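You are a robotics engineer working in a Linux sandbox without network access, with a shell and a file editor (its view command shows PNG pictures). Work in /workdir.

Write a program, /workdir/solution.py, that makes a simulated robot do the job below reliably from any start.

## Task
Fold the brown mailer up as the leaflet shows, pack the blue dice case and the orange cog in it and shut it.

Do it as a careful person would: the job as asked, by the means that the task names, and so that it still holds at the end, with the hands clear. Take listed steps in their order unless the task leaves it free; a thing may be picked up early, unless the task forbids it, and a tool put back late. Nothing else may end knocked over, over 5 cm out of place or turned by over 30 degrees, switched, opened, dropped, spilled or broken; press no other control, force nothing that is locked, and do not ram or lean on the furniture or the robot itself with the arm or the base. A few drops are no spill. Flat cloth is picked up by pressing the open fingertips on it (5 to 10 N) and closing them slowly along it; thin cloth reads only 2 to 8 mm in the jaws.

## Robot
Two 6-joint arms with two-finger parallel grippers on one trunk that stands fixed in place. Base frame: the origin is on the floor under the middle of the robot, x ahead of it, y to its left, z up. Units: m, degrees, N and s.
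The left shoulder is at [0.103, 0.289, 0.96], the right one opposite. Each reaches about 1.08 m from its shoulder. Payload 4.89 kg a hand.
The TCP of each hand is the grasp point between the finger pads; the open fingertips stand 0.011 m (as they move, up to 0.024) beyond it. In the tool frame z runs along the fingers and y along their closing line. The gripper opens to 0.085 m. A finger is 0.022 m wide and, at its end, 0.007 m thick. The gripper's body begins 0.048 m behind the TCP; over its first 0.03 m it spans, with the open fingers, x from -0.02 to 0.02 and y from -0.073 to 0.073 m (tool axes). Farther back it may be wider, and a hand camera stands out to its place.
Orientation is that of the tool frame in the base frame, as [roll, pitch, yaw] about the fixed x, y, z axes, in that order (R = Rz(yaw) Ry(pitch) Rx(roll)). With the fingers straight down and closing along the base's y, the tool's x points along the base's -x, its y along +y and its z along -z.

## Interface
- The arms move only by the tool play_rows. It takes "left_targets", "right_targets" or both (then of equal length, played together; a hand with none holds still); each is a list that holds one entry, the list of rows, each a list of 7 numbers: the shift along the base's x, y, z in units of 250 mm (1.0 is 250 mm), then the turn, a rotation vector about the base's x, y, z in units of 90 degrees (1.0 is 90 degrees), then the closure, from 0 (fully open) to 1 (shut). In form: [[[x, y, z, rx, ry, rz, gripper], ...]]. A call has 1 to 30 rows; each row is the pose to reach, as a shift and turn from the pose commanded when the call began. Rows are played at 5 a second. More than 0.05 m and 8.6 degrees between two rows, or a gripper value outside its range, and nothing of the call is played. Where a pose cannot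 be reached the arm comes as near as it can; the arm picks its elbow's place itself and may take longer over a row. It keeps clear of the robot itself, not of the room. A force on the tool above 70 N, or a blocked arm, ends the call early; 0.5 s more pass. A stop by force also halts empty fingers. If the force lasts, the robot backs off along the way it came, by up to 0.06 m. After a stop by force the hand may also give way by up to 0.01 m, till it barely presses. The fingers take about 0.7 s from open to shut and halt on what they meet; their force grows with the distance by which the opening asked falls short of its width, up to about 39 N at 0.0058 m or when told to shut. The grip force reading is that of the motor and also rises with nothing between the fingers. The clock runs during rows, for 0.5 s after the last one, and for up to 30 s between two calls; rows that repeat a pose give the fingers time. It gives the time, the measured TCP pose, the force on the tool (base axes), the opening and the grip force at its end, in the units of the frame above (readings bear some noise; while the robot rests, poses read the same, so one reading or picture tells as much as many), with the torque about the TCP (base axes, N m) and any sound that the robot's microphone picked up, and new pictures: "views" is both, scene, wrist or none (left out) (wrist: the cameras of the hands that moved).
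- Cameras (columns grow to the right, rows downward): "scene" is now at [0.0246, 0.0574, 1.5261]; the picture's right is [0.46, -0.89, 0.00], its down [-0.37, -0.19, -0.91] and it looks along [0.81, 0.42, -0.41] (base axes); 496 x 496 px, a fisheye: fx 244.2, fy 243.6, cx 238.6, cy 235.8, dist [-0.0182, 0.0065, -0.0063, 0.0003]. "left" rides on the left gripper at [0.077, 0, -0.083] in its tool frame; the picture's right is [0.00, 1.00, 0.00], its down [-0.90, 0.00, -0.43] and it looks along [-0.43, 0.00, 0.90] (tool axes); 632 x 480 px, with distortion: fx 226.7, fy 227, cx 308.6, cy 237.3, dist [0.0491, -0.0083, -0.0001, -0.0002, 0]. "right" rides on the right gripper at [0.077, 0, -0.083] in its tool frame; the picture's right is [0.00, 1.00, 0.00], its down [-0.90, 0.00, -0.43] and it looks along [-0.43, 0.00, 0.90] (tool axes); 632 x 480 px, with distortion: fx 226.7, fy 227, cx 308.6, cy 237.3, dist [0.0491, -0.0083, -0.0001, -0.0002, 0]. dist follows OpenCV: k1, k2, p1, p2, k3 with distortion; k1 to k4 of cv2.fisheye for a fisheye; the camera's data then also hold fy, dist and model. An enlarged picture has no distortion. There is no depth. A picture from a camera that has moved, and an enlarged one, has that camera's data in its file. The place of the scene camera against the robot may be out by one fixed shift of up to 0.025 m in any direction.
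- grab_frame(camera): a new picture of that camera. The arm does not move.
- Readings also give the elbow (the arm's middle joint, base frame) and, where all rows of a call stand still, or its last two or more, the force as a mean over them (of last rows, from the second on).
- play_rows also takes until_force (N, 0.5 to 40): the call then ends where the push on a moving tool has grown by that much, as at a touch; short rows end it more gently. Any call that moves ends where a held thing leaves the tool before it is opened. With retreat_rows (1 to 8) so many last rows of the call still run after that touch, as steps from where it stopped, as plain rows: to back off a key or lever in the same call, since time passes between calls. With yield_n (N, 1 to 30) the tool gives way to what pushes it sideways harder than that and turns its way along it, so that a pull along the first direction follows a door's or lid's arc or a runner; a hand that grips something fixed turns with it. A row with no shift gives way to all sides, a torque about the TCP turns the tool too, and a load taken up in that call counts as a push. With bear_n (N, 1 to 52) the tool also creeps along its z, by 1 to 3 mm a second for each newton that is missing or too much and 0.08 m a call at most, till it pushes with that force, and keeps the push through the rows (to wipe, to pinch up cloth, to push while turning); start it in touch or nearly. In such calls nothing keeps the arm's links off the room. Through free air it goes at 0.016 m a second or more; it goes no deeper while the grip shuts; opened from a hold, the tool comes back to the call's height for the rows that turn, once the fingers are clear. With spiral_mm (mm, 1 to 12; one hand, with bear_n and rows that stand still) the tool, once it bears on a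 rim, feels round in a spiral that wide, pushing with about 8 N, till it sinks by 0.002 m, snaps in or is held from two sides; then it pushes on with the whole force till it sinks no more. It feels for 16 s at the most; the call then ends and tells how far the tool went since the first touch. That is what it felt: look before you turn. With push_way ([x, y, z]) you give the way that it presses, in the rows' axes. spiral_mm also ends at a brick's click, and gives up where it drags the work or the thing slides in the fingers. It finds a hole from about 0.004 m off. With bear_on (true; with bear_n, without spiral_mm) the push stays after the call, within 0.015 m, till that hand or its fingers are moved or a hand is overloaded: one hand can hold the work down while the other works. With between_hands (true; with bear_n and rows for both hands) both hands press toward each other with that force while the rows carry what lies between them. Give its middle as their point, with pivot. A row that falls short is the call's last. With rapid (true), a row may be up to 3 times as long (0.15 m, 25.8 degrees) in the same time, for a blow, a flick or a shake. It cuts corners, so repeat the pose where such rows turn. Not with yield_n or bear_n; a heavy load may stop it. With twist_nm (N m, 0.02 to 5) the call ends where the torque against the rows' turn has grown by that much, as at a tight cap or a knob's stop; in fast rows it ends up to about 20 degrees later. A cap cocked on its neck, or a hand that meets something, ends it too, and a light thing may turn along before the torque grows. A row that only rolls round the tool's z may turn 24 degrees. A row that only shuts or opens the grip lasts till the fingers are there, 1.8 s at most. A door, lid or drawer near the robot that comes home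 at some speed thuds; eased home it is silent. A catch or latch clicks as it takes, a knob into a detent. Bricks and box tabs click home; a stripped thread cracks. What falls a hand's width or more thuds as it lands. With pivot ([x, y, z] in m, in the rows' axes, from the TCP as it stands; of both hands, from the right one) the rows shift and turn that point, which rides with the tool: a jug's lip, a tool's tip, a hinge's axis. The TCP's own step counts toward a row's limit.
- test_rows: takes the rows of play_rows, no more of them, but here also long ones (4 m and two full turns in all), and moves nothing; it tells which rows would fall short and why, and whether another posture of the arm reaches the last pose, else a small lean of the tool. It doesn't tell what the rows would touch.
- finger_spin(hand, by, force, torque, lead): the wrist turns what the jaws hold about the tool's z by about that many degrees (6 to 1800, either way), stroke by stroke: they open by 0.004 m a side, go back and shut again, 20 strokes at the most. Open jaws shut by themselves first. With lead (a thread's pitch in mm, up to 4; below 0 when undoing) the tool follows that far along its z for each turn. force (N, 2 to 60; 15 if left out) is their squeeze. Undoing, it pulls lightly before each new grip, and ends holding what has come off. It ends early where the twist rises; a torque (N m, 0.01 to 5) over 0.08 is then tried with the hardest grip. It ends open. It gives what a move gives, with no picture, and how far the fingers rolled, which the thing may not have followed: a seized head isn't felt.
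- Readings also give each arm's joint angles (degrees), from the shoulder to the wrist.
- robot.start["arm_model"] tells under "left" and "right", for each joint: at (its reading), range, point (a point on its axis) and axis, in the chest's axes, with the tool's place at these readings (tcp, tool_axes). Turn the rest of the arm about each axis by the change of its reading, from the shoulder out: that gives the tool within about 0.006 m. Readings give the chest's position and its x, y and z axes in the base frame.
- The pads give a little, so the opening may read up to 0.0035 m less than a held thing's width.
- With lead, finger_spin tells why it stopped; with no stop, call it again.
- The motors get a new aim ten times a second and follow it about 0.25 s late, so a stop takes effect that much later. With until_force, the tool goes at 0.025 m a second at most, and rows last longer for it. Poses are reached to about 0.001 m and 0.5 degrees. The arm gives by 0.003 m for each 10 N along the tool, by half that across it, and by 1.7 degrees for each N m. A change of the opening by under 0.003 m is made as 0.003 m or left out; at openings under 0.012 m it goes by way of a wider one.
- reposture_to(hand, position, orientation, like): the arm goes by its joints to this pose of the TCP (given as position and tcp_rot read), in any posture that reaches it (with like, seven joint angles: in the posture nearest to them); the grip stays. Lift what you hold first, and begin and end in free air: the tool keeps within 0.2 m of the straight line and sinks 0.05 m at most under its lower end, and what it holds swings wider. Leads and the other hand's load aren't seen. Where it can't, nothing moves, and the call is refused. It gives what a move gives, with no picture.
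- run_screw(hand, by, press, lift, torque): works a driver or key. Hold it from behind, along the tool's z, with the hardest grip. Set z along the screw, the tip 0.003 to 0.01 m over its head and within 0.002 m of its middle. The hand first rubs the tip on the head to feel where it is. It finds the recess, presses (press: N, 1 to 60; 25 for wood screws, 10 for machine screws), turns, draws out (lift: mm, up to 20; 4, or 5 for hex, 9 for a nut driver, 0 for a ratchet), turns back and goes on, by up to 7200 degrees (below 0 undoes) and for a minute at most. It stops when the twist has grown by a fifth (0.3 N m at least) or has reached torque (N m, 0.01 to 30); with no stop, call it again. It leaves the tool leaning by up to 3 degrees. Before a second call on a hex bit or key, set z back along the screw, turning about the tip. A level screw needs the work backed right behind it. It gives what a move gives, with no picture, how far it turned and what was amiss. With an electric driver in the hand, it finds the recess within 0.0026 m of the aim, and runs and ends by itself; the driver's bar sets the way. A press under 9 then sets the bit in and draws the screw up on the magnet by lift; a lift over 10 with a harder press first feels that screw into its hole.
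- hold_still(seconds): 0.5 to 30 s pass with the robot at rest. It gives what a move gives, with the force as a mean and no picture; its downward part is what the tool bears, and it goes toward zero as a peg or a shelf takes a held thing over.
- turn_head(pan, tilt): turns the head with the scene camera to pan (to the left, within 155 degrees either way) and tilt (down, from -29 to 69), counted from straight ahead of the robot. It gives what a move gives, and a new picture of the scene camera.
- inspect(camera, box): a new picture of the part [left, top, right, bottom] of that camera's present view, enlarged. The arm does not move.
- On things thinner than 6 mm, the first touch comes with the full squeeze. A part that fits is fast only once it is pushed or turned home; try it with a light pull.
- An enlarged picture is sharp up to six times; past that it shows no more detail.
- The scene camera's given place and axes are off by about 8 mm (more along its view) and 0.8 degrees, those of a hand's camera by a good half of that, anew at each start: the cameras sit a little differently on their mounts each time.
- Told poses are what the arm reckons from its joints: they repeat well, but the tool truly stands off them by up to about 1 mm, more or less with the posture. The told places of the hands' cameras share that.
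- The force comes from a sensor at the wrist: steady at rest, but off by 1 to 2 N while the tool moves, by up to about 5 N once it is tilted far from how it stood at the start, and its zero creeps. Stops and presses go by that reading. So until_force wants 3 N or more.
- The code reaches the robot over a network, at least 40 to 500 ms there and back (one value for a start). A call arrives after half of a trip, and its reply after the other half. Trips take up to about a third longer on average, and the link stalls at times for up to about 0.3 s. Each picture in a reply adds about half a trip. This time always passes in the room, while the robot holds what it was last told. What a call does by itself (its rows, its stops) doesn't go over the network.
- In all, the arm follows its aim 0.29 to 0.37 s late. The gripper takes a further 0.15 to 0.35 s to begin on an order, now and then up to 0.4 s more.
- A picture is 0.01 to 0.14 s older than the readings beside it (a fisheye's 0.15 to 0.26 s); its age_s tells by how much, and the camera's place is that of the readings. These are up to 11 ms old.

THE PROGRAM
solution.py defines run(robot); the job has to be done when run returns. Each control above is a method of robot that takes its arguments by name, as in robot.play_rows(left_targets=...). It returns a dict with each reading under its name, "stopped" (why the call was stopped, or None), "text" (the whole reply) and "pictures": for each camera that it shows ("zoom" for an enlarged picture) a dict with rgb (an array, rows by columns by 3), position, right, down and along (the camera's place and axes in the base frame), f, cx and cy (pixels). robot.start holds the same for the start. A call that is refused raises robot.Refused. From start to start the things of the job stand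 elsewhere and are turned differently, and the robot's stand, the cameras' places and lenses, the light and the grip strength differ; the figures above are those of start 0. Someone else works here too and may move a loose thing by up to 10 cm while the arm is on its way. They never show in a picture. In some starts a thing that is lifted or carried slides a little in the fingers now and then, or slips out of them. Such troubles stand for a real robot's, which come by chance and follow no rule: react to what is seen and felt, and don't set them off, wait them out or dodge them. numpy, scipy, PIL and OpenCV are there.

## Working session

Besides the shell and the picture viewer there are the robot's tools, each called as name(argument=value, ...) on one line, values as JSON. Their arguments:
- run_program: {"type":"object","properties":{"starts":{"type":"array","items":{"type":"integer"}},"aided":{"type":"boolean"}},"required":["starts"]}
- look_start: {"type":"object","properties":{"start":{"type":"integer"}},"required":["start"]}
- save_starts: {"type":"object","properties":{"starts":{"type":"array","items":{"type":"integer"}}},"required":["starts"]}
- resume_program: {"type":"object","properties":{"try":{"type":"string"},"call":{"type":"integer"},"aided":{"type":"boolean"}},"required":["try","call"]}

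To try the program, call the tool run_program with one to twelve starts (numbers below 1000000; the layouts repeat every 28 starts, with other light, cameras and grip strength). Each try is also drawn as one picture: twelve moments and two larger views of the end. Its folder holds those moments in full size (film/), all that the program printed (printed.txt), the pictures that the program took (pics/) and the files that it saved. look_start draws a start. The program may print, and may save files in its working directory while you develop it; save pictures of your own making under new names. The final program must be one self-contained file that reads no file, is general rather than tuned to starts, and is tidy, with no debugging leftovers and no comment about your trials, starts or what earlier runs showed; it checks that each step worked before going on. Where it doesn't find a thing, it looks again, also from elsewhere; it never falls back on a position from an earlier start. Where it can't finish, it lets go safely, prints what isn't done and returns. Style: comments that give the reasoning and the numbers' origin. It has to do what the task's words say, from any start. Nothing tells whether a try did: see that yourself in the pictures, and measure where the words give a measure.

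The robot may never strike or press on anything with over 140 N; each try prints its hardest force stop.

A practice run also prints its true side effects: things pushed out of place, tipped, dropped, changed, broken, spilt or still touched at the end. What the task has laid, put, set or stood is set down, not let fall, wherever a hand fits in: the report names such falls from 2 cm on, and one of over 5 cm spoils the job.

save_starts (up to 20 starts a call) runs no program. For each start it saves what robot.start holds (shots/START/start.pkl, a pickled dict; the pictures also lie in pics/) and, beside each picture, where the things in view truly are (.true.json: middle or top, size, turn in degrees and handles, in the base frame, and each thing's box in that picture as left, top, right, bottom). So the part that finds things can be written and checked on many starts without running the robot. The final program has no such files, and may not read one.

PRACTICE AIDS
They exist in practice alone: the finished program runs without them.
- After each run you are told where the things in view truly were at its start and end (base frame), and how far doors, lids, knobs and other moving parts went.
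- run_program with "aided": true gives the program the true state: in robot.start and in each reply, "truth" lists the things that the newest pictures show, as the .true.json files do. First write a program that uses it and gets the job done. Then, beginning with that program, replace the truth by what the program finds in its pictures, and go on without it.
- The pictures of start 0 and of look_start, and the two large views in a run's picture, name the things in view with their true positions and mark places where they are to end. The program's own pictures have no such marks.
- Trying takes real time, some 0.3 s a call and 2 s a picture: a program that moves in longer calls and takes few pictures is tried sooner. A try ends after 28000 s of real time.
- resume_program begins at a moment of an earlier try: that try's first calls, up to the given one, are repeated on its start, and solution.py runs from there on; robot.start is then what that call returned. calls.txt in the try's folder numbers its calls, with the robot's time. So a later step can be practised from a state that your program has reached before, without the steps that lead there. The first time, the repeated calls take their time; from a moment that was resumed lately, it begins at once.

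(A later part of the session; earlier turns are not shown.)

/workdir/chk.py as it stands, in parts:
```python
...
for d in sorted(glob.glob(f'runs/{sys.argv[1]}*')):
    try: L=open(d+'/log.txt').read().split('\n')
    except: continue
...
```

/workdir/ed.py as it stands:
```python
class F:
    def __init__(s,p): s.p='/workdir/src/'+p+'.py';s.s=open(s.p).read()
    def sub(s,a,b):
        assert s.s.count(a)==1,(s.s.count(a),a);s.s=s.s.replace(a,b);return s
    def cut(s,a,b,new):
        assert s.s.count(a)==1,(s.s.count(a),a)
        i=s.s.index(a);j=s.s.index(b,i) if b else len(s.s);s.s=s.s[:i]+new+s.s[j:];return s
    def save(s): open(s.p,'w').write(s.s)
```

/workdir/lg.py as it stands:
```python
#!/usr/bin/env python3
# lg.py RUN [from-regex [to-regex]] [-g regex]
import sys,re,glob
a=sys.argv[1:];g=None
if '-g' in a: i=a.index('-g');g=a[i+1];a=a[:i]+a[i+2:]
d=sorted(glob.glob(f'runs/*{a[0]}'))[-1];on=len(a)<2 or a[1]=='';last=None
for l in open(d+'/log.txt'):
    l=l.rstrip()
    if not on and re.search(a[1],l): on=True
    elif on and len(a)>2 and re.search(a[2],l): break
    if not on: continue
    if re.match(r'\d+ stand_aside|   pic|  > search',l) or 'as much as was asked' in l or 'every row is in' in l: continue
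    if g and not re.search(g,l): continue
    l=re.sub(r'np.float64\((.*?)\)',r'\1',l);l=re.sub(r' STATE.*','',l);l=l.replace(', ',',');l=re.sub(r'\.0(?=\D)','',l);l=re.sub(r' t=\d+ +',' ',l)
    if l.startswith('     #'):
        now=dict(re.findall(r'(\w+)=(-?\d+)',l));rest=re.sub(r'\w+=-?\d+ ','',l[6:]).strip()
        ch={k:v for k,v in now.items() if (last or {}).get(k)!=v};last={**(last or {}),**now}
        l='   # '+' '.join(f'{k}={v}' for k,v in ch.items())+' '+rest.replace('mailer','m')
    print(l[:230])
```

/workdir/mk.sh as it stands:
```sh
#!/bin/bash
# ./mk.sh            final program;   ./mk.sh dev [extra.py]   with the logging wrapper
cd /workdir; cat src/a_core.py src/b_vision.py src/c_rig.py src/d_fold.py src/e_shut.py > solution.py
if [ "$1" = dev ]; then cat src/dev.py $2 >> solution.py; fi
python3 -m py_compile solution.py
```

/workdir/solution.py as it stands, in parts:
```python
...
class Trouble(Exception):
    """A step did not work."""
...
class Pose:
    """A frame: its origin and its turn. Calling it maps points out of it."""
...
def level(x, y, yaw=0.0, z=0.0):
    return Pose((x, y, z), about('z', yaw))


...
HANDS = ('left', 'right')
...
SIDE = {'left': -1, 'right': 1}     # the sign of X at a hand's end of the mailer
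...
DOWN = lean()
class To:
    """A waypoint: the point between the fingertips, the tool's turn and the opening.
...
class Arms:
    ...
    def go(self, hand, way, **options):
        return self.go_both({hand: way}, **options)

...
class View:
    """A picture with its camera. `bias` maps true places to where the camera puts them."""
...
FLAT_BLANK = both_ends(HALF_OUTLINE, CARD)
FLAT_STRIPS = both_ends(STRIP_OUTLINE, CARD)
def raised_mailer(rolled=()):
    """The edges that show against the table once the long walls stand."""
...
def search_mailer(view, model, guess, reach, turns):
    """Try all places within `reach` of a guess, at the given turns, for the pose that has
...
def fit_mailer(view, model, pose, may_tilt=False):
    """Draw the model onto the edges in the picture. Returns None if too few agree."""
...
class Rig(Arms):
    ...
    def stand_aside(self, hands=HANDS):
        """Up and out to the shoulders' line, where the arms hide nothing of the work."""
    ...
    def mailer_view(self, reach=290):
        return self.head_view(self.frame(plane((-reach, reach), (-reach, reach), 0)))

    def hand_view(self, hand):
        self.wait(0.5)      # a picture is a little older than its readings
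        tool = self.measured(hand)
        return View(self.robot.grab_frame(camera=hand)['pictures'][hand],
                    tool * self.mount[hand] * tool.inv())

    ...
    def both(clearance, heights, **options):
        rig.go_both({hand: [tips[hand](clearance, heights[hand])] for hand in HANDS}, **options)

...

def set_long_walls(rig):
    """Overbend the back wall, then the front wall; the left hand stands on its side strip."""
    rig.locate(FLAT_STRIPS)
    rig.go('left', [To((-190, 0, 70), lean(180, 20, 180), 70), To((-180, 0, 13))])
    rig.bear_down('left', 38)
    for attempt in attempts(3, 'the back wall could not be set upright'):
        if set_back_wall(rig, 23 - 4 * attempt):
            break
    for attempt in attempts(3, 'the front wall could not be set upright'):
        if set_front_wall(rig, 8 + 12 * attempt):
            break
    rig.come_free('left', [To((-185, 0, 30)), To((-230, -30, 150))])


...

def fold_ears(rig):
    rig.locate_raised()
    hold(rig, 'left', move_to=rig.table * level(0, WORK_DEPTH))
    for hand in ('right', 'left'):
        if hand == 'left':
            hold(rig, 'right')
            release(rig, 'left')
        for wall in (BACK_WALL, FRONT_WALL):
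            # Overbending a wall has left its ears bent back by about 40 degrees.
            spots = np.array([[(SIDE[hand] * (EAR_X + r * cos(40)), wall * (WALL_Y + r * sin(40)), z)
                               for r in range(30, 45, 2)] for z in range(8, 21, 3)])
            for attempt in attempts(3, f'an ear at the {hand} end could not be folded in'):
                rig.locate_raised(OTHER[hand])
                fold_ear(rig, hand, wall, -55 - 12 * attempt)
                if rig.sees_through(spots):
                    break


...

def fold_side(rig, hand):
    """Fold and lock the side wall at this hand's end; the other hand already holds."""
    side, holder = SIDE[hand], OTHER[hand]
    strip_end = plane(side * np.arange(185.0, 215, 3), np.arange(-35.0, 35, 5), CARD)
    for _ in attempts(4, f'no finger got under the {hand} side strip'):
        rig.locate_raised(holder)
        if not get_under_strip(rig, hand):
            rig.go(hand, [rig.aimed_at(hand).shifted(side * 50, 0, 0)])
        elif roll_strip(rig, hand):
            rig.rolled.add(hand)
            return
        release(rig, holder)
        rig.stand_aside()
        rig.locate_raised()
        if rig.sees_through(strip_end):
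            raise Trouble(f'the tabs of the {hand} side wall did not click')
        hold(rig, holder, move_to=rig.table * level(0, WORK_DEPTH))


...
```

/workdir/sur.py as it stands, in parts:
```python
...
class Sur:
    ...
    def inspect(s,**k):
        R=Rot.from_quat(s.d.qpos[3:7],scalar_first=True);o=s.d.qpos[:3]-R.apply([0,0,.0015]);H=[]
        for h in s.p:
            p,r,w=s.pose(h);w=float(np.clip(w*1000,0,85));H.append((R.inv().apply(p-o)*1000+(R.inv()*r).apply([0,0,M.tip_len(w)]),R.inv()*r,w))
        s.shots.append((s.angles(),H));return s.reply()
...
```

```bash
cd /workdir; cat > /tmp/e.py <<'E'
from ed import F
f=F('c_rig')
f.cut("    # The tips run just clear of the table","    # They close along X",'''    # The tips brush the table, so that they can't ride up on the card. One that is out
    # past the table's edge stays just above it.
    table = min(touch.values())
    depth = {hand: min(touch.get(hand, np.inf), table + 1.3) - 0.8 for hand in HANDS}
''')
f.sub("    grip = {hand: tips[hand](0.4, depth[hand]) for hand in HANDS}\n","""    grip = {hand: tips[hand](0.4, depth[hand]) for hand in HANDS}
    # Rubber that is dragged can dig in. The move then ends where it has got to.
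""")
f.sub("np.mean(list(floor.values()))","np.mean([min(z, table + 1.3) for z in touch.values()])")
f.sub("both(5, dict.fromkeys(HANDS, 1.5))","both(5, dict.fromkeys(HANDS, 1))")
f.cut("    def locate(self, model, holder=None):","    def locate_raised",'''    def wider_looks(self, hands):
        """Views from the head with these hands out of the way, then from the hands."""
        self.stand_aside(hands)
        yield self.mailer_view(400)
        for hand in hands:
            self.go(hand, [To((SIDE[hand] * 220, -20, 300), DOWN)], step=45)
            view = self.hand_view(hand)
            self.stand_aside([hand])
            yield view

    def locate(self, model, holder=None):
        """Set `frame` to where the mailer is now; it slides easily, and may have been moved."""
        pose = fit_mailer(self.mailer_view(290 if model is FLAT_BLANK else 240), model, self.frame)
        views = self.wider_looks([hand for hand in HANDS if hand != holder])
        while pose is None:
            view = next(views, None)
            if view is None:
                raise Trouble('the mailer is not to be seen')
            pose = fit_mailer(view, model, search_mailer(view, model, self.frame))
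        self.frame = pose

''')
f.sub('''    found = search_mailer(view, FLAT_BLANK, guess, 140, range(-40, 41, 4))
    return fit_mailer(view, FLAT_BLANK, found, may_tilt=True)''','''    return fit_mailer(view, FLAT_BLANK, search_mailer(view, FLAT_BLANK, guess), may_tilt=True)''')
f.save()
f=F('b_vision')
f.sub("def search_mailer(view, model, guess, reach, turns):","def search_mailer(view, model, guess, reach=140, turns=range(-40, 41, 4)):")
f.sub("share.min() > 0.25","share.min() > 0.2")
f.save()
f=F('a_core')
f.cut("STRIP_OUTLINE = [","HALF_OUTLINE",'''STRIP_OUTLINE = [(145, -55.5), (156, -55.5), (157, -51), (223.5, -48), (223.5, -38),
                 (225, -36), (225, -20), (223.5, -18), (223.5, 18), (225, 20), (225, 36),
                 (223.5, 38), (223.5, 48), (157, 51)]
''').save()
E
PYTHONPATH=. python3 /tmp/e.py && ./mk.sh && cat > /tmp/t3.py <<'E'
import sys,json,glob,re,numpy as np,inspect
sys.path.insert(0,'/workdir')
import os;os.chdir('/tmp')
import solution as S
from solution import *
from PIL import Image
def load(f):
    c=json.load(open(f[:-4]+'.json'));c['rgb']=np.array(Image.open(f).convert('RGB'));return c
src=inspect.getsource(S.fit_mailer).replace('return pose if share.min() > 0.2 else None','return pose,share')
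exec(src,S.__dict__);fit=S.fit_mailer
for d in sorted(glob.glob('/workdir/runs/040*')):
    L=open(d+'/log.txt').read().split('\n')
    calls=[l.split() for l in open(d+'/calls.txt')]
    pics=sorted(glob.glob(d+'/pics/*_zoom.png'))
    # zoom pictures in order = inspect calls in order
    ins=[int(c[0]) for c in calls if c[-1]=='inspect']
    out=[];rolled=set();step='';bias=None
    for i,l in enumerate(L):
        if l.startswith('=='):
            step=l.split()[1];T=json.loads(l.split('STATE')[1]);P=[Pose(v[:3],Rotation.from_rotvec(v[3:])) for v in T];bias=P[2]
        if 'roll_strip True' in l: rolled.add('left' if not rolled else 'right')
        if 'fit_mailer (' in l and 'inspect' in L[i-1] and step in('set_long_walls','fold_ears','fold_side','pack','shut'):
            n=int(L[i-1].split()[1]);v=list(map(float,re.findall(r'-?\d+\.\d+',l)))
            model=FLAT_STRIPS if step=='set_long_walls' else raised_mailer(rolled)
            p,sh=fit(View(load(pics[ins.index(n)]),bias),model,level(v[0],v[1],v[3],v[2]))
            out.append(f"{int(100*sh.min())}")
    print(d[-7:],len(pics),len(ins),*out)
E
python3 /tmp/t3.py
```

```text
start40 143 143 50 100 53 53 53 53 53 60 46 100 98 100 100 100 100 50 100 64 100 66 100
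start41 140 140 62 100 49 49 49 49 49 45 41 100 96 100 100 100 100 50 100 60 100 62 100
start42 140 140 62 100 49 49 49 49 49 45 43 100 78 100 100 100 100 50 100 64 100 76 100
start43 137 137 62 100 50 49 49 49 49 47 39 100 100 100 100 100 100 52 100 56 100 68 100
start45 93 93 50 100 68 65 62 62 59 62
start46 138 138 62 100 49 49 49 49 49 44 41 100 98 100 100 100 100 50 100 62 100 74 100
start47 141 141 50 98 62 59 56 53 53 62 46 100 98 100 100 100 100 50 100 68 100 68 100
start48 140 140 50 100 62 62 62 62 59 62 39 100 100 100 100 100 100 50 100 50 100 64 100
start49 137 137 50 100 53 53 53 53 53 62 43 100 96 100 100 100 100 50 100 64 100 70 100
_start8 143 143 71 100 49 49 49 49 49 43 39 100 100 100 100 100 100 50 100 54 100 80 100
```

```bash
cd /workdir; ./mk.sh dev
```

```text
(no output)
```

run_program(starts=[50,51,52,53,54,55,56,61,72,73], aided=true)

```text
start 50: the program ran to its end; ended at 698 s after 389 calls; force stops 0; side effects: none; picture: runs/041_start50/film.png
truly, at the start (base frame, m): brown mailer middle [0.777, -0.156, 0.741], turned 46.0 degrees; blue dice case middle [0.815, -0.413, 0.749], turned 114.0 degrees; brown mailer inside top [0.774, -0.153, 0.743], turned 46.0 degrees; orange cog middle [0.533, 0.111, 0.748], turned -37.0 degrees; brown mailer left inner wall middle [0.643, -0.297, 0.741], turned to 0.0 degrees (shut 90.0, open 0.0); brown mailer left wall top middle [0.667, -0.272, 0.741], turned to 0.0 degrees (shut 90.0, open 0.0); brown mailer left outer wall middle [0.691, -0.247, 0.741], turned to -0.0 degrees (shut 90.0, open 0.0); brown mailer left front ear middle [0.76, -0.297, 0.741], turned to -0.0 degrees (shut 90.0, open 0.0); brown mailer tuck flap middle [0.596, 0.016, 0.741], turned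 to -0.0 degrees (shut 90.0, open 0.0); brown mailer left back ear middle [0.638, -0.181, 0.741], turned to 0.0 degrees (shut 90.0, open 0.0); brown mailer right lid wing middle [0.727, 0.037, 0.741], turned to 0.0 degrees (shut 90.0, open 0.0); brown mailer lid middle [0.654, -0.039, 0.741], turned to -0.0 degrees (shut 90.0, open 0.0); brown mailer front wall middle [0.839, -0.215, 0.741], turned to 0.0 degrees (shut 90.0, open 0.0); brown mailer left lid wing middle [0.582, -0.116, 0.741], turned to 0.0 degrees (shut 90.0, open 0.0); brown mailer back wall middle [0.715, -0.097, 0.741], turned to -0.0 degrees (shut 90.0, open 0.0); brown mailer right back ear middle [0.795, -0.016, 0.741], turned to 0.0 degrees (shut 90.0, open 0.0)
truly, at the end (base frame, m): brown mailer middle [0.578, 0.004, 0.741], turned -90.0 degrees; blue dice case middle [0.58, -0.043, 0.752], turned 179.0 degrees; brown mailer inside top [0.582, 0.004, 0.743], turned -90.0 degrees; orange cog middle [0.575, 0.022, 0.751], turned -37.0 degrees
truly, parts that move: brown mailer left inner wall turns from 90 (shut) to 0 (open) degrees: 0 at the start, 0 to 103.7 on the way, 92 at the end; brown mailer left wall top turns from 90 (shut) to 0 (open) degrees: 0 at the start, -0.5 to 94.2 on the way, 87.3 at the end; brown mailer left outer wall turns from 90 (shut) to 0 (open) degrees: -0 at the start, -0 to 90.4 on the way, 89.6 at the end; brown mailer left front ear turns from 90 (shut) to 0 (open) degrees: -0 at the start, -74.5 to 161.5 on the way, 89.5 at the end; brown mailer tuck flap turns from 90 (shut) to 0 (open) degrees: -0 at the start, -0 to 110.6 on the way, 88.1 at the end; brown mailer left back ear turns from 90 (shut) to 0 (open) degrees: 0 at the start, -77.9 to 161.9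 on the way, 89.5 at the end; brown mailer right lid wing turns from 90 (shut) to 0 (open) degrees: 0 at the start, 0 to 162 on the way, 93.6 at the end; brown mailer lid turns from 90 (shut) to 0 (open) degrees: -0 at the start, -2.1 to 91.5 on the way, 91.5 at the end
The mailer is folded, packed and shut.

start 51: the program ran to its end; ended at 706 s after 428 calls; force stops 0; side effects: none; picture: runs/041_start51/film.png
truly, at the start (base frame, m): brown mailer middle [0.698, -0.111, 0.741], turned -134.0 degrees; blue dice case middle [0.463, -0.377, 0.749], turned 70.0 degrees; brown mailer inside top [0.701, -0.114, 0.743], turned -134.0 degrees; orange cog middle [0.846, 0.131, 0.748], turned 25.0 degrees; brown mailer right lid wing middle [0.746, -0.305, 0.741], turned to 0.0 degrees (shut 90.0, open 0.0); brown mailer right back ear middle [0.679, -0.251, 0.741], turned to 0.0 degrees (shut 90.0, open 0.0); brown mailer right inner wall middle [0.563, -0.25, 0.741], turned to 0.0 degrees (shut 90.0, open 0.0); brown mailer left front ear middle [0.717, 0.029, 0.741], turned to -0.0 degrees (shut 90.0, open 0.0); brown mailer right wall top middle [0.587, -0.226, 0.741], turned to 0.0 degrees (shut 90.0, open 0.0); brown mailer front wall middle [0.637, -0.052, 0.741], turned to 0.0 degrees (shut 90.0, open 0.0); brown mailer right outer wall middle [0.611, -0.201, 0.741], turned to -0.0 degrees (shut 90.0, open 0.0); brown mailer lid middle [0.819, -0.229, 0.741], turned to -0.0 degrees (shut 90.0, open 0.0); brown mailer tuck flap middle [0.877, -0.285, 0.741], turned to -0.0 degrees (shut 90.0, open 0.0); brown mailer back wall middle [0.759, -0.171, 0.741], turned to -0.0 degrees (shut 90.0, open 0.0); brown mailer right front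 ear middle [0.558, -0.134, 0.741], turned to -0.0 degrees (shut 90.0, open 0.0)
truly, at the end (base frame, m): brown mailer middle [0.528, 0.008, 0.741], turned -90.0 degrees; blue dice case middle [0.531, -0.042, 0.752], turned -1.0 degrees; brown mailer inside top [0.532, 0.007, 0.743], turned -90.0 degrees; orange cog middle [0.526, 0.024, 0.751], turned 25.0 degrees; brown mailer left wall top middle [0.528, 0.098, 0.804], turned to 93.5 degrees (shut 90.0, open 0.0)
truly, parts that move: brown mailer right lid wing turns from 90 (shut) to 0 (open) degrees: 0 at the start, 0 to 159.8 on the way, 91.5 at the end; brown mailer right back ear turns from 90 (shut) to 0 (open) degrees: 0 at the start, -77.8 to 166 on the way, 89.5 at the end; brown mailer right inner wall turns from 90 (shut) to 0 (open) degrees: 0 at the start, 0 to 99.3 on the way, 94.7 at the end; brown mailer left front ear turns from 90 (shut) to 0 (open) degrees: -0 at the start, -75.2 to 160.5 on the way, 89.5 at the end; brown mailer right wall top turns from 90 (shut) to 0 (open) degrees: 0 at the start, 0 to 98.2 on the way, 84.6 at the end; brown mailer front wall turns from 90 (shut) to 0 (open) degrees: 0 at the start, -2.7 to 161.8 on the way, 89.3 at the end; brown mailer right outer wall turns from 90 (shut) to 0 (open) degrees: -0 at the start, -0 to 90.4 on the way, 89.6 at the end; brown mailer lid turns from 90 (shut) to 0 (open) degrees: -0 at the start, -2.2 to 91.4 on the way, 91.4 at the end
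The mailer is folded, packed and shut.

start 52: the program ran to its end; ended at 739 s after 399 calls; force stops 0; side effects: none; picture: runs/041_start52/film.png
truly, at the start (base frame, m): brown mailer middle [0.694, -0.121, 0.741], turned 86.0 degrees; blue dice case middle [0.579, -0.43, 0.749], turned -108.0 degrees; brown mailer inside top [0.69, -0.121, 0.743], turned 86.0 degrees; orange cog middle [0.687, 0.203, 0.748], turned -18.0 degrees; brown mailer right lid wing middle [0.533, -0.003, 0.741], turned to 0.0 degrees (shut 90.0, open 0.0); brown mailer right back ear middle [0.619, -0.001, 0.741], turned to 0.0 degrees (shut 90.0, open 0.0); brown mailer left inner wall middle [0.68, -0.315, 0.741], turned to 0.0 degrees (shut 90.0, open 0.0); brown mailer right inner wall middle [0.709, 0.072, 0.741], turned to 0.0 degrees (shut 90.0, open 0.0); brown mailer right wall top middle [0.706, 0.038, 0.741], turned to 0.0 degrees (shut 90.0, open 0.0); brown mailer right outer wall middle [0.704, 0.004, 0.741], turned to -0.0 degrees (shut 90.0, open 0.0); brown mailer left wall top middle [0.682, -0.28, 0.741], turned to 0.0 degrees (shut 90.0, open 0.0); brown mailer lid middle [0.525, -0.108, 0.741], turned to -0.0 degrees (shut 90.0, open 0.0); brown mailer back wall middle [0.609, -0.115, 0.741], turned to -0.0 degrees (shut 90.0, open 0.0); brown mailer tuck flap middle [0.446, -0.102, 0.741], turned to -0.0 degrees (shut 90.0, open 0.0); brown mailer left outer wall middle [0.685, -0.246, 0.741], turned to -0.0 degrees (shut 90.0, open 0.0); brown mailer left back ear middle [0.602, -0.228, 0.741], turned to 0.0 degrees (shut 90.0, open 0.0)
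truly, at the end (base frame, m): brown mailer middle [0.577, 0.005, 0.741], turned -90.0 degrees; blue dice case middle [0.579, -0.042, 0.752], turned 179.0 degrees; brown mailer inside top [0.581, 0.005, 0.743], turned -90.0 degrees; orange cog middle [0.574, 0.022, 0.751], turned -17.0 degrees
truly, parts that move: brown mailer right lid wing turns from 90 (shut) to 0 (open) degrees: 0 at the start, 0 to 159.9 on the way, 91.8 at the end; brown mailer right back ear turns from 90 (shut) to 0 (open) degrees: 0 at the start, -76.3 to 164.3 on the way, 89.5 at the end; brown mailer left inner wall turns from 90 (shut) to 0 (open) degrees: 0 at the start, 0 to 99.6 on the way, 90.3 at the end; brown mailer right inner wall turns from 90 (shut) to 0 (open) degrees: 0 at the start, 0 to 99.8 on the way, 92.5 at the end; brown mailer right wall top turns from 90 (shut) to 0 (open) degrees: 0 at the start, 0 to 99.3 on the way, 86.9 at the end; brown mailer right outer wall turns from 90 (shut) to 0 (open) degrees: -0 at the start, -0 to 90.4 on the way, 89.6 at the end; brown mailer left wall top turns from 90 (shut) to 0 (open) degrees: 0 at the start, -0.5 to 95.2 on the way, 89 at the end; brown mailer lid turns from 90 (shut) to 0 (open) degrees: -0 at the start, -1.9 to 91.5 on the way, 91.5 at the end
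The mailer is folded, packed and shut.

start 53: the program ran to its end; ended at 750 s after 440 calls; force stops 0; side effects: none; picture: runs/041_start53/film.png
truly, at the start (base frame, m): brown mailer middle [0.611, -0.126, 0.741], turned -150.0 degrees; blue dice case middle [0.628, -0.466, 0.749], turned 50.0 degrees; brown mailer inside top [0.613, -0.13, 0.743], turned -150.0 degrees; orange cog middle [0.516, 0.186, 0.748], turned -10.0 degrees; brown mailer left front ear middle [0.666, 0.004, 0.741], turned to -0.0 degrees (shut 90.0, open 0.0); brown mailer front wall middle [0.568, -0.053, 0.741], turned to 0.0 degrees (shut 90.0, open 0.0); brown mailer right front ear middle [0.47, -0.111, 0.741], turned to -0.0 degrees (shut 90.0, open 0.0); brown mailer left outer wall middle [0.719, -0.063, 0.741], turned to -0.0 degrees (shut 90.0, open 0.0); brown mailer left wall top middle [0.749, -0.045, 0.741], turned to 0.0 degrees (shut 90.0, open 0.0); brown mailer right lid wing middle [0.606, -0.326, 0.741], turned to 0.0 degrees (shut 90.0, open 0.0); brown mailer left inner wall middle [0.778, -0.028, 0.741], turned to 0.0 degrees (shut 90.0, open 0.0); brown mailer tuck flap middle [0.737, -0.342, 0.741], turned to -0.0 degrees (shut 90.0, open 0.0); brown mailer lid middle [0.697, -0.272, 0.741], turned to -0.0 degrees (shut 90.0, open 0.0); brown mailer right back ear middle [0.555, -0.256, 0.741], turned to 0.0 degrees (shut 90.0, open 0.0); brown mailer right outer wall middle [0.503, -0.19, 0.741], turned to -0.0 degrees (shut 90.0, open 0.0); brown mailer left back ear middle [0.752, -0.141, 0.741], turned to 0.0 degrees (shut 90.0, open 0.0)
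truly, at the end (base frame, m): brown mailer middle [0.477, 0.007, 0.741], turned -89.0 degrees; blue dice case middle [0.48, -0.041, 0.752], turned 0.0 degrees; brown mailer inside top [0.481, 0.007, 0.743], turned -89.0 degrees; orange cog middle [0.476, 0.023, 0.751], turned -13.0 degrees; brown mailer left wall top middle [0.476, 0.097, 0.805], turned to 86.7 degrees (shut 90.0, open 0.0); brown mailer right wall top middle [0.478, -0.084, 0.804], turned to 90.9 degrees (shut 90.0, open 0.0)
truly, parts that move: brown mailer left front ear turns from 90 (shut) to 0 (open) degrees: -0 at the start, -75.9 to 160.6 on the way, 89.5 at the end; brown mailer front wall turns from 90 (shut) to 0 (open) degrees: 0 at the start, -3 to 162 on the way, 89.3 at the end; brown mailer right front ear turns from 90 (shut) to 0 (open) degrees: -0 at the start, -75.9 to 160.2 on the way, 89.5 at the end; brown mailer left outer wall turns from 90 (shut) to 0 (open) degrees: -0 at the start, -0.1 to 90.4 on the way, 89.6 at the end; brown mailer left wall top turns from 90 (shut) to 0 (open) degrees: 0 at the start, -0.4 to 93.8 on the way, 86.7 at the end; brown mailer right lid wing turns from 90 (shut) to 0 (open) degrees: 0 at the start, 0 to 164.4 on the way, 95.5 at the end; brown mailer left inner wall turns from 90 (shut) to 0 (open) degrees: 0 at the start, 0 to 100.7 on the way, 92.7 at the end; brown mailer tuck flap turns from 90 (shut) to 0 (open) degrees: -0 at the start, -0 to 112.3 on the way, 88.1 at the end
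The mailer is folded, packed and shut.

start 54: the program ran to its end; ended at 661 s after 387 calls; force stops 0; side effects: none; picture: runs/041_start54/film.png
truly, at the start (base frame, m): brown mailer middle [0.506, -0.049, 0.741], turned -99.0 degrees; blue dice case middle [0.701, -0.249, 0.749], turned 29.0 degrees; brown mailer inside top [0.51, -0.05, 0.743], turned -99.0 degrees; orange cog middle [0.682, 0.16, 0.748], turned 62.0 degrees; brown mailer right lid wing middle [0.657, -0.179, 0.741], turned to 0.0 degrees (shut 90.0, open 0.0); brown mailer right back ear middle [0.571, -0.174, 0.741], turned to 0.0 degrees (shut 90.0, open 0.0); brown mailer right inner wall middle [0.476, -0.241, 0.741], turned to 0.0 degrees (shut 90.0, open 0.0); brown mailer right wall top middle [0.481, -0.207, 0.741], turned to 0.0 degrees (shut 90.0, open 0.0); brown mailer right outer wall middle [0.487, -0.173, 0.741], turned to -0.0 degrees (shut 90.0, open 0.0); brown mailer left inner wall middle [0.535, 0.143, 0.741], turned to 0.0 degrees (shut 90.0, open 0.0); brown mailer left wall top middle [0.53, 0.109, 0.741], turned to 0.0 degrees (shut 90.0, open 0.0); brown mailer left outer wall middle [0.525, 0.074, 0.741], turned to -0.0 degrees (shut 90.0, open 0.0); brown mailer lid middle [0.673, -0.075, 0.741], turned to -0.0 degrees (shut 90.0, open 0.0); brown mailer left front ear middle [0.44, 0.076, 0.741], turned to -0.0 degrees (shut 90.0, open 0.0); brown mailer left back ear middle [0.606, 0.05, 0.741], turned to 0.0 degrees (shut 90.0, open 0.0); brown mailer back wall middle [0.59, -0.062, 0.741], turned to -0.0 degrees (shut 90.0, open 0.0)
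truly, at the end (base frame, m): brown mailer middle [0.478, 0.008, 0.741], turned -90.0 degrees; blue dice case middle [0.481, -0.042, 0.752], turned 0.0 degrees; brown mailer inside top [0.482, 0.008, 0.743], turned -90.0 degrees; orange cog middle [0.473, 0.024, 0.751], turned 63.0 degrees; brown mailer left wall top middle [0.478, 0.098, 0.804], turned to 93.4 degrees (shut 90.0, open 0.0); brown mailer right wall top middle [0.478, -0.083, 0.805], turned to 89.3 degrees (shut 90.0, open 0.0)
truly, parts that move: brown mailer right lid wing turns from 90 (shut) to 0 (open) degrees: 0 at the start, 0 to 160.9 on the way, 92.1 at the end; brown mailer right back ear turns from 90 (shut) to 0 (open) degrees: 0 at the start, -77.7 to 164.5 on the way, 89.5 at the end; brown mailer right inner wall turns from 90 (shut) to 0 (open) degrees: 0 at the start, 0 to 100.1 on the way, 90 at the end; brown mailer right wall top turns from 90 (shut) to 0 (open) degrees: 0 at the start, 0 to 99.3 on the way, 89.3 at the end; brown mailer right outer wall turns from 90 (shut) to 0 (open) degrees: -0 at the start, -0 to 90.4 on the way, 89.6 at the end; brown mailer left inner wall turns from 90 (shut) to 0 (open) degrees: 0 at the start, 0 to 99.8 on the way, 85.9 at the end; brown mailer left wall top turns from 90 (shut) to 0 (open) degrees: 0 at the start, -0.4 to 99.2 on the way, 93.4 at the end; brown mailer left outer wall turns from 90 (shut) to 0 (open) degrees: -0 at the start, -0 to 90.4 on the way, 89.6 at the end
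The mailer is folded, packed and shut.

start 55: the program ran to its end; ended at 417 s after 247 calls; force stops 0; side effects: none; picture: runs/041_start55/film.png
truly, at the start (base frame, m): brown mailer middle [0.741, 0.153, 0.741], turned 140.0 degrees; blue dice case middle [0.709, -0.269, 0.749], turned -35.0 degrees; brown mailer inside top [0.738, 0.15, 0.743], turned 140.0 degrees; orange cog middle [0.674, 0.431, 0.748], turned -46.0 degrees; brown mailer tuck flap middle [0.58, -0.038, 0.741], turned to -0.0 degrees (shut 90.0, open 0.0); brown mailer right inner wall middle [0.593, 0.278, 0.741], turned to 0.0 degrees (shut 90.0, open 0.0); brown mailer right wall top middle [0.619, 0.256, 0.741], turned to 0.0 degrees (shut 90.0, open 0.0); brown mailer right front ear middle [0.708, 0.291, 0.741], turned to -0.0 degrees (shut 90.0, open 0.0); brown mailer right outer wall middle [0.645, 0.234, 0.741], turned to -0.0 degrees (shut 90.0, open 0.0); brown mailer lid middle [0.632, 0.023, 0.741], turned to -0.0 degrees (shut 90.0, open 0.0); brown mailer left lid wing middle [0.712, -0.045, 0.741], turned to 0.0 degrees (shut 90.0, open 0.0); brown mailer right lid wing middle [0.551, 0.091, 0.741], turned to 0.0 degrees (shut 90.0, open 0.0); brown mailer right back ear middle [0.6, 0.162, 0.741], turned to 0.0 degrees (shut 90.0, open 0.0); brown mailer back wall middle [0.686, 0.087, 0.741], turned to -0.0 degrees (shut 90.0, open 0.0); brown mailer left back ear middle [0.774, 0.015, 0.741], turned to 0.0 degrees (shut 90.0, open 0.0); brown mailer front wall middle [0.796, 0.218, 0.741], turned to 0.0 degrees (shut 90.0, open 0.0)
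truly, at the end (base frame, m): brown mailer middle [0.626, 0.0, 0.742], turned -90.0 degrees; blue dice case middle [0.742, -0.444, 0.749], turned 0.0 degrees; brown mailer inside top [0.63, 0.0, 0.743], turned -90.0 degrees; orange cog middle [0.674, 0.431, 0.748], turned -46.0 degrees; brown mailer right inner wall middle [0.626, -0.195, 0.742], turned to -0.0 degrees (shut 90.0, open 0.0)
truly, parts that move: brown mailer tuck flap turns from 90 (shut) to 0 (open) degrees: -0 at the start, -0 to 2.8 on the way, 1 at the end; brown mailer right inner wall turns from 90 (shut) to 0 (open) degrees: 0 at the start, 0 to 0 on the way, -0 at the end; brown mailer right wall top turns from 90 (shut) to 0 (open) degrees: 0 at the start, 0 to 0.1 on the way, 0.1 at the end; brown mailer right front ear turns from 90 (shut) to 0 (open) degrees: -0 at the start, -75.4 to 164.5 on the way, 92.2 at the end; brown mailer right outer wall turns from 90 (shut) to 0 (open) degrees: -0 at the start, -0 to 0.2 on the way, -0 at the end; brown mailer lid turns from 90 (shut) to 0 (open) degrees: -0 at the start, -2 to 11.3 on the way, 0.7 at the end; brown mailer left lid wing turns from 90 (shut) to 0 (open) degrees: 0 at the start, 0 to 0 on the way, 0 at the end; brown mailer right lid wing turns from 90 (shut) to 0 (open) degrees: 0 at the start, 0 to 0 on the way, 0 at the end
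Stopped, because the tabs of the left side wall did not click. Not done: folding the mailer, packing it, shutting it.

start 56: the program ran to its end; ended at 697 s after 387 calls; force stops 0; side effects: none; picture: runs/041_start56/film.png
truly, at the start (base frame, m): brown mailer middle [0.766, 0.132, 0.741], turned 18.0 degrees; blue dice case middle [0.874, -0.245, 0.749], turned -152.0 degrees; brown mailer inside top [0.765, 0.136, 0.743], turned 18.0 degrees; orange cog middle [0.847, 0.447, 0.748], turned 31.0 degrees; brown mailer left lid wing middle [0.614, 0.262, 0.741], turned to 0.0 degrees (shut 90.0, open 0.0); brown mailer tuck flap middle [0.69, 0.37, 0.741], turned to -0.0 degrees (shut 90.0, open 0.0); brown mailer left back ear middle [0.632, 0.178, 0.741], turned to 0.0 degrees (shut 90.0, open 0.0); brown mailer lid middle [0.715, 0.293, 0.741], turned to -0.0 degrees (shut 90.0, open 0.0); brown mailer back wall middle [0.74, 0.214, 0.741], turned to -0.0 degrees (shut 90.0, open 0.0); brown mailer left inner wall middle [0.581, 0.073, 0.741], turned to 0.0 degrees (shut 90.0, open 0.0); brown mailer left wall top middle [0.614, 0.084, 0.741], turned to -0.0 degrees (shut 90.0, open 0.0); brown mailer left outer wall middle [0.647, 0.094, 0.741], turned to -0.0 degrees (shut 90.0, open 0.0)
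truly, at the end (base frame, m): brown mailer middle [0.677, 0.006, 0.741], turned -90.0 degrees; blue dice case middle [0.677, -0.043, 0.752], turned -179.0 degrees; brown mailer inside top [0.681, 0.006, 0.743], turned -90.0 degrees; orange cog middle [0.677, 0.023, 0.751], turned 31.0 degrees
truly, parts that move: brown mailer left lid wing turns from 90 (shut) to 0 (open) degrees: 0 at the start, 0 to 161.1 on the way, 92.5 at the end; brown mailer tuck flap turns from 90 (shut) to 0 (open) degrees: -0 at the start, -0 to 108.7 on the way, 88.2 at the end; brown mailer left back ear turns from 90 (shut) to 0 (open) degrees: 0 at the start, -77.7 to 164 on the way, 89.5 at the end; brown mailer lid turns from 90 (shut) to 0 (open) degrees: -0 at the start, -2.1 to 91.4 on the way, 91.4 at the end; brown mailer back wall turns from 90 (shut) to 0 (open) degrees: -0 at the start, -0.3 to 162.3 on the way, 91.1 at the end; brown mailer left inner wall turns from 90 (shut) to 0 (open) degrees: 0 at the start, 0 to 100.3 on the way, 85.8 at the end; brown mailer left wall top turns from 90 (shut) to 0 (open) degrees: -0 at the start, -0.5 to 97.7 on the way, 93.5 at the end; brown mailer left outer wall turns from 90 (shut) to 0 (open) degrees: -0 at the start, -0 to 90.4 on the way, 89.6 at the end
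The mailer is folded, packed and shut.

start 61: the program ran to its end; ended at 751 s after 400 calls; force stops 0; side effects: none; picture: runs/041_start61/film.png
truly, at the start (base frame, m): brown mailer middle [0.642, -0.033, 0.741], turned -90.0 degrees; blue dice case middle [0.807, -0.296, 0.749], turned -178.0 degrees; brown mailer inside top [0.646, -0.033, 0.743], turned -90.0 degrees; orange cog middle [0.825, 0.233, 0.748], turned 151.0 degrees; brown mailer right inner wall middle [0.641, -0.227, 0.741], turned to 0.0 degrees (shut 90.0, open 0.0); brown mailer right wall top middle [0.641, -0.193, 0.741], turned to 0.0 degrees (shut 90.0, open 0.0); brown mailer right outer wall middle [0.641, -0.158, 0.741], turned to -0.0 degrees (shut 90.0, open 0.0); brown mailer right front ear middle [0.557, -0.146, 0.741], turned to -0.0 degrees (shut 90.0, open 0.0); brown mailer right back ear middle [0.726, -0.147, 0.741], turned to 0.0 degrees (shut 90.0, open 0.0); brown mailer front wall middle [0.557, -0.033, 0.741], turned to 0.0 degrees (shut 90.0, open 0.0); brown mailer right lid wing middle [0.811, -0.139, 0.741], turned to 0.0 degrees (shut 90.0, open 0.0); brown mailer back wall middle [0.727, -0.033, 0.741], turned to -0.0 degrees (shut 90.0, open 0.0); brown mailer left front ear middle [0.558, 0.081, 0.741], turned to -0.0 degrees (shut 90.0, open 0.0); brown mailer left inner wall middle [0.642, 0.161, 0.741], turned to 0.0 degrees (shut 90.0, open 0.0); brown mailer lid middle [0.811, -0.033, 0.741], turned to -0.0 degrees (shut 90.0, open 0.0); brown mailer left wall top middle [0.642, 0.127, 0.741], turned to 0.0 degrees (shut 90.0, open 0.0)
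truly, at the end (base frame, m): brown mailer middle [0.576, 0.007, 0.741], turned -89.0 degrees; blue dice case middle [0.58, -0.04, 0.752], turned -179.0 degrees; brown mailer inside top [0.58, 0.007, 0.743], turned -89.0 degrees; orange cog middle [0.575, 0.024, 0.751], turned 153.0 degrees
truly, parts that move: brown mailer right inner wall turns from 90 (shut) to 0 (open) degrees: 0 at the start, 0 to 99.8 on the way, 92.7 at the end; brown mailer right wall top turns from 90 (shut) to 0 (open) degrees: 0 at the start, 0 to 99.3 on the way, 86.6 at the end; brown mailer right outer wall turns from 90 (shut) to 0 (open) degrees: -0 at the start, -0 to 90.4 on the way, 89.6 at the end; brown mailer right front ear turns from 90 (shut) to 0 (open) degrees: -0 at the start, -74.9 to 160 on the way, 89.5 at the end; brown mailer right back ear turns from 90 (shut) to 0 (open) degrees: 0 at the start, -77.4 to 168 on the way, 89.5 at the end; brown mailer front wall turns from 90 (shut) to 0 (open) degrees: 0 at the start, -3 to 161.7 on the way, 89.3 at the end; brown mailer right lid wing turns from 90 (shut) to 0 (open) degrees: 0 at the start, 0 to 161.5 on the way, 93.1 at the end; brown mailer back wall turns from 90 (shut) to 0 (open) degrees: -0 at the start, -0.3 to 162.2 on the way, 91 at the end
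The mailer is folded, packed and shut.

start 72: the program ran to its end; ended at 676 s after 373 calls; force stops 0; side effects: none; picture: runs/041_start72/film.png
truly, at the start (base frame, m): brown mailer middle [0.708, -0.007, 0.741], turned -172.0 degrees; blue dice case middle [0.606, -0.416, 0.749], turned -178.0 degrees; brown mailer inside top [0.708, -0.011, 0.743], turned -172.0 degrees; orange cog middle [0.878, 0.375, 0.748], turned 168.0 degrees; brown mailer right lid wing middle [0.626, -0.19, 0.741], turned to 0.0 degrees (shut 90.0, open 0.0); brown mailer right back ear middle [0.606, -0.106, 0.741], turned to 0.0 degrees (shut 90.0, open 0.0); brown mailer right front ear middle [0.584, 0.061, 0.741], turned to -0.0 degrees (shut 90.0, open 0.0); brown mailer right inner wall middle [0.515, -0.034, 0.741], turned to -0.0 degrees (shut 90.0, open 0.0); brown mailer right wall top middle [0.549, -0.029, 0.741], turned to -0.0 degrees (shut 90.0, open 0.0); brown mailer right outer wall middle [0.584, -0.024, 0.741], turned to -0.0 degrees (shut 90.0, open 0.0); brown mailer front wall middle [0.696, 0.077, 0.741], turned to 0.0 degrees (shut 90.0, open 0.0); brown mailer lid middle [0.731, -0.175, 0.741], turned to -0.0 degrees (shut 90.0, open 0.0); brown mailer tuck flap middle [0.741, -0.255, 0.741], turned to -0.0 degrees (shut 90.0, open 0.0); brown mailer back wall middle [0.719, -0.092, 0.741], turned to -0.0 degrees (shut 90.0, open 0.0); brown mailer left front ear middle [0.809, 0.091, 0.741], turned to -0.0 degrees (shut 90.0, open 0.0); brown mailer left lid wing middle [0.835, -0.161, 0.741], turned to 0.0 degrees (shut 90.0, open 0.0)
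truly, at the end (base frame, m): brown mailer middle [0.629, 0.007, 0.741], turned -89.0 degrees; blue dice case middle [0.631, -0.041, 0.752], turned -179.0 degrees; brown mailer inside top [0.633, 0.007, 0.743], turned -89.0 degrees; orange cog middle [0.626, 0.024, 0.751], turned 170.0 degrees
truly, parts that move: brown mailer right lid wing turns from 90 (shut) to 0 (open) degrees: 0 at the start, 0 to 161.8 on the way, 93.5 at the end; brown mailer right back ear turns from 90 (shut) to 0 (open) degrees: 0 at the start, -77.4 to 164.7 on the way, 89.5 at the end; brown mailer right front ear turns from 90 (shut) to 0 (open) degrees: -0 at the start, -74.5 to 160.9 on the way, 89.5 at the end; brown mailer right inner wall turns from 90 (shut) to 0 (open) degrees: -0 at the start, -0 to 99.6 on the way, 95 at the end; brown mailer right wall top turns from 90 (shut) to 0 (open) degrees: -0 at the start, -0 to 99.3 on the way, 84.4 at the end; brown mailer right outer wall turns from 90 (shut) to 0 (open) degrees: -0 at the start, -0 to 90.4 on the way, 89.6 at the end; brown mailer front wall turns from 90 (shut) to 0 (open) degrees: 0 at the start, -2.8 to 161.6 on the way, 89.3 at the end; brown mailer lid turns from 90 (shut) to 0 (open) degrees: -0 at the start, -2.2 to 91.4 on the way, 91.4 at the end
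The mailer is folded, packed and shut.

start 73: the program ran to its end; ended at 790 s after 414 calls; force stops 0; side effects: none; picture: runs/041_start73/film.png
truly, at the start (base frame, m): brown mailer middle [0.681, -0.03, 0.741], turned -148.0 degrees; blue dice case middle [0.635, -0.345, 0.749], turned -22.0 degrees; brown mailer inside top [0.683, -0.033, 0.743], turned -148.0 degrees; orange cog middle [0.621, 0.175, 0.748], turned 117.0 degrees; brown mailer right lid wing middle [0.681, -0.23, 0.741], turned to 0.0 degrees (shut 90.0, open 0.0); brown mailer right back ear middle [0.628, -0.161, 0.741], turned to 0.0 degrees (shut 90.0, open 0.0); brown mailer right inner wall middle [0.516, -0.132, 0.741], turned to 0.0 degrees (shut 90.0, open 0.0); brown mailer right wall top middle [0.545, -0.114, 0.741], turned to -0.0 degrees (shut 90.0, open 0.0); brown mailer right outer wall middle [0.575, -0.096, 0.741], turned to -0.0 degrees (shut 90.0, open 0.0); brown mailer left front ear middle [0.734, 0.101, 0.741], turned to -0.0 degrees (shut 90.0, open 0.0); brown mailer lid middle [0.77, -0.174, 0.741], turned to -0.0 degrees (shut 90.0, open 0.0); brown mailer tuck flap middle [0.812, -0.242, 0.741], turned to -0.0 degrees (shut 90.0, open 0.0); brown mailer back wall middle [0.726, -0.103, 0.741], turned to -0.0 degrees (shut 90.0, open 0.0); brown mailer front wall middle [0.636, 0.043, 0.741], turned to 0.0 degrees (shut 90.0, open 0.0); brown mailer right front ear middle [0.54, -0.018, 0.741], turned to -0.0 degrees (shut 90.0, open 0.0); brown mailer left wall top middle [0.817, 0.054, 0.741], turned to 0.0 degrees (shut 90.0, open 0.0)
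truly, at the end (base frame, m): brown mailer middle [0.628, 0.004, 0.741], turned -89.0 degrees; blue dice case middle [0.631, -0.043, 0.752], turned 1.0 degrees; brown mailer inside top [0.632, 0.004, 0.743], turned -89.0 degrees; orange cog middle [0.628, 0.021, 0.751], turned 118.0 degrees
truly, parts that move: brown mailer right lid wing turns from 90 (shut) to 0 (open) degrees: 0 at the start, 0 to 162 on the way, 93.5 at the end; brown mailer right back ear turns from 90 (shut) to 0 (open) degrees: 0 at the start, -77.4 to 169.2 on the way, 89.5 at the end; brown mailer right inner wall turns from 90 (shut) to 0 (open) degrees: 0 at the start, 0 to 100.5 on the way, 93.1 at the end; brown mailer right wall top turns from 90 (shut) to 0 (open) degrees: -0 at the start, -0 to 99.2 on the way, 86.2 at the end; brown mailer right outer wall turns from 90 (shut) to 0 (open) degrees: -0 at the start, -0 to 90.4 on the way, 89.6 at the end; brown mailer left front ear turns from 90 (shut) to 0 (open) degrees: -0 at the start, -75.3 to 159.5 on the way, 89.5 at the end; brown mailer lid turns from 90 (shut) to 0 (open) degrees: -0 at the start, -2.3 to 91.5 on the way, 91.5 at the end; brown mailer tuck flap turns from 90 (shut) to 0 (open) degrees: -0 at the start, -0 to 115 on the way, 88.1 at the end
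The mailer is folded, packed and shut.
```

```bash
cd /workdir; ./chk.py 041; ./lg.py 041_start55 '== fold_side' | head -150
```

```text
041_start50 maxF (38, 'set_long_walls') things 17 cal 2 | 
041_start51 maxF (39, 'set_long_walls') things 31 cal 2 | 30 slip in clear_space; 45 slip in clear_space; 60 slip in clear_space
041_start52 maxF (39, 'set_long_walls') things 17 cal 2 | 
041_start53 maxF (37, 'set_long_walls') things 21 cal 2 | 30 slip in clear_space; 65 square_up moved -0,0/-3; 79 square_up moved -1,1/-4; 93 square_up moved -1,0/-4; 107 square_up moved -1,1/-3
041_start54 maxF (38, 'set_long_walls') things 21 cal 2 | 
041_start55 maxF (38, 'set_long_walls') things 7 cal 2 | 237 roll_strip False
041_start56 maxF (37, 'set_long_walls') things 17 cal 2 | 
041_start61 maxF (37, 'set_long_walls') things 23 cal 2 | 
041_start72 maxF (36, 'set_long_walls') things 17 cal 2 | 
041_start73 maxF (37, 'set_long_walls') things 21 cal 2 | 
== fold_side ('left',) after call 213
  > fit_mailer ([629.7,0.5,739.5],-89.5)
  > locate moved ([0.1,0.9,0],-0.4)
   # BW=86 FW=90 LBE=92 LFE=91 RBE=93 RFE=92 m[-0,0,2]/-0 case[445,109,9]/90 cog[-430,48,8]/44
215 get_under_strip:1248 | l [-247.5,-35.4,8.9] F[-0.2,-1.5,1.8] w0.0
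   #  m[-0,0,2]/-0
217 get_under_strip:1249 | r [37.5,-43.4,52.1] F[0.7,-1.4,-1.3] w2.9
   # BW=85 FW=92 m[-0,2,24]/-0/t23
219 get_under_strip:1252 | l [-210.7,-35.6,8.3] F[-0.9,-1.4,0.2] w0.0
   # LOW=1 m[-0,2,24]/-0/t23
221 get_under_strip:1253 | r [38,-55.5,9.4] F[-0.5,0,5.1] w2.9 | l [-209.2,-35.7,13.2] F[-1.6,-1.3,-0.1] w0.0
   # FW=90 LIW=6 LOW=11 LWT=6 m[-0,-2,2]/-0
223 get_under_strip:1256 | r [37.9,-55.5,9.3] F[2,-4.9,21.1] w3.2
   #  m[-0,-2,2]/-0
  > get_under_strip True
225 roll_strip:1283 | l [-86,-10.1,117.1] F[-0.9,-0.2,0.6] w0.0
   # LIW=9 LOW=90 LWT=10 m[-0,-2,2]/-0
227 roll_strip:1285 | l [-77.8,-9.6,24.9] F[1,-1,1.8] w35.3
   # BW=86 LFE=92 LIW=47 LWT=99 m[-0,-2,1]/-0
229 roll_strip:1289 | l [-90.9,-9.4,11.5] F[2.5,-1.4,5.2] w13.3
   # BW=87 LBE=90 LFE=91 LIW=109 LWT=69 m[-0,-2,1]/-0
231 roll_strip:1292 | l [-89,-10.1,80.2] F[0.6,-0.8,0.2] w29.9
   # LFE=90 LWT=70 m[-0,-2,2]/-0
233 roll_strip:1293 | l [-89,-9.6,71] F[0.2,-1,0.8] w0.0
   #  m[-0,-2,2]/-0
235 roll_strip:1294 touch | l [-89.3,-9.4,67.8] F[-0.2,-1.4,3.1] w0.0
   # LIW=108 m[-0,-2,2]/-0
237 roll_strip:1295 | l [-229.9,-40.2,149.3] F[1,-1.3,0.1] w0.0
   #  m[-0,-2,2]/-0
  > roll_strip False
239 release:1164 | r [230.9,-52.8,149.7] F[0.3,-0.8,-0.5] w29.9
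  > fit_mailer ([626.7,-0.8,739.5],-90.2)
  > locate moved ([1.3,-3,0],-0.7)
   #  m[-1,-1,2]/0 case[443,117,9]/90 cog[-432,46,8]/44
  > sees_through True
243 let_go:814 | l [-460.3,-178.1,289.4] F[1,-0.2,0.3] w11.9
244 let_go:815 | l [-459.9,-178,350.4] F[1.2,-1,0.4] w11.9
245 let_go:814 | r [459.3,-174.8,291.4] F[-0.4,0.7,0] w42.1
246 let_go:815 | r [459.6,-174.5,352.1] F[-0.2,0.7,0.2] w42.1
```

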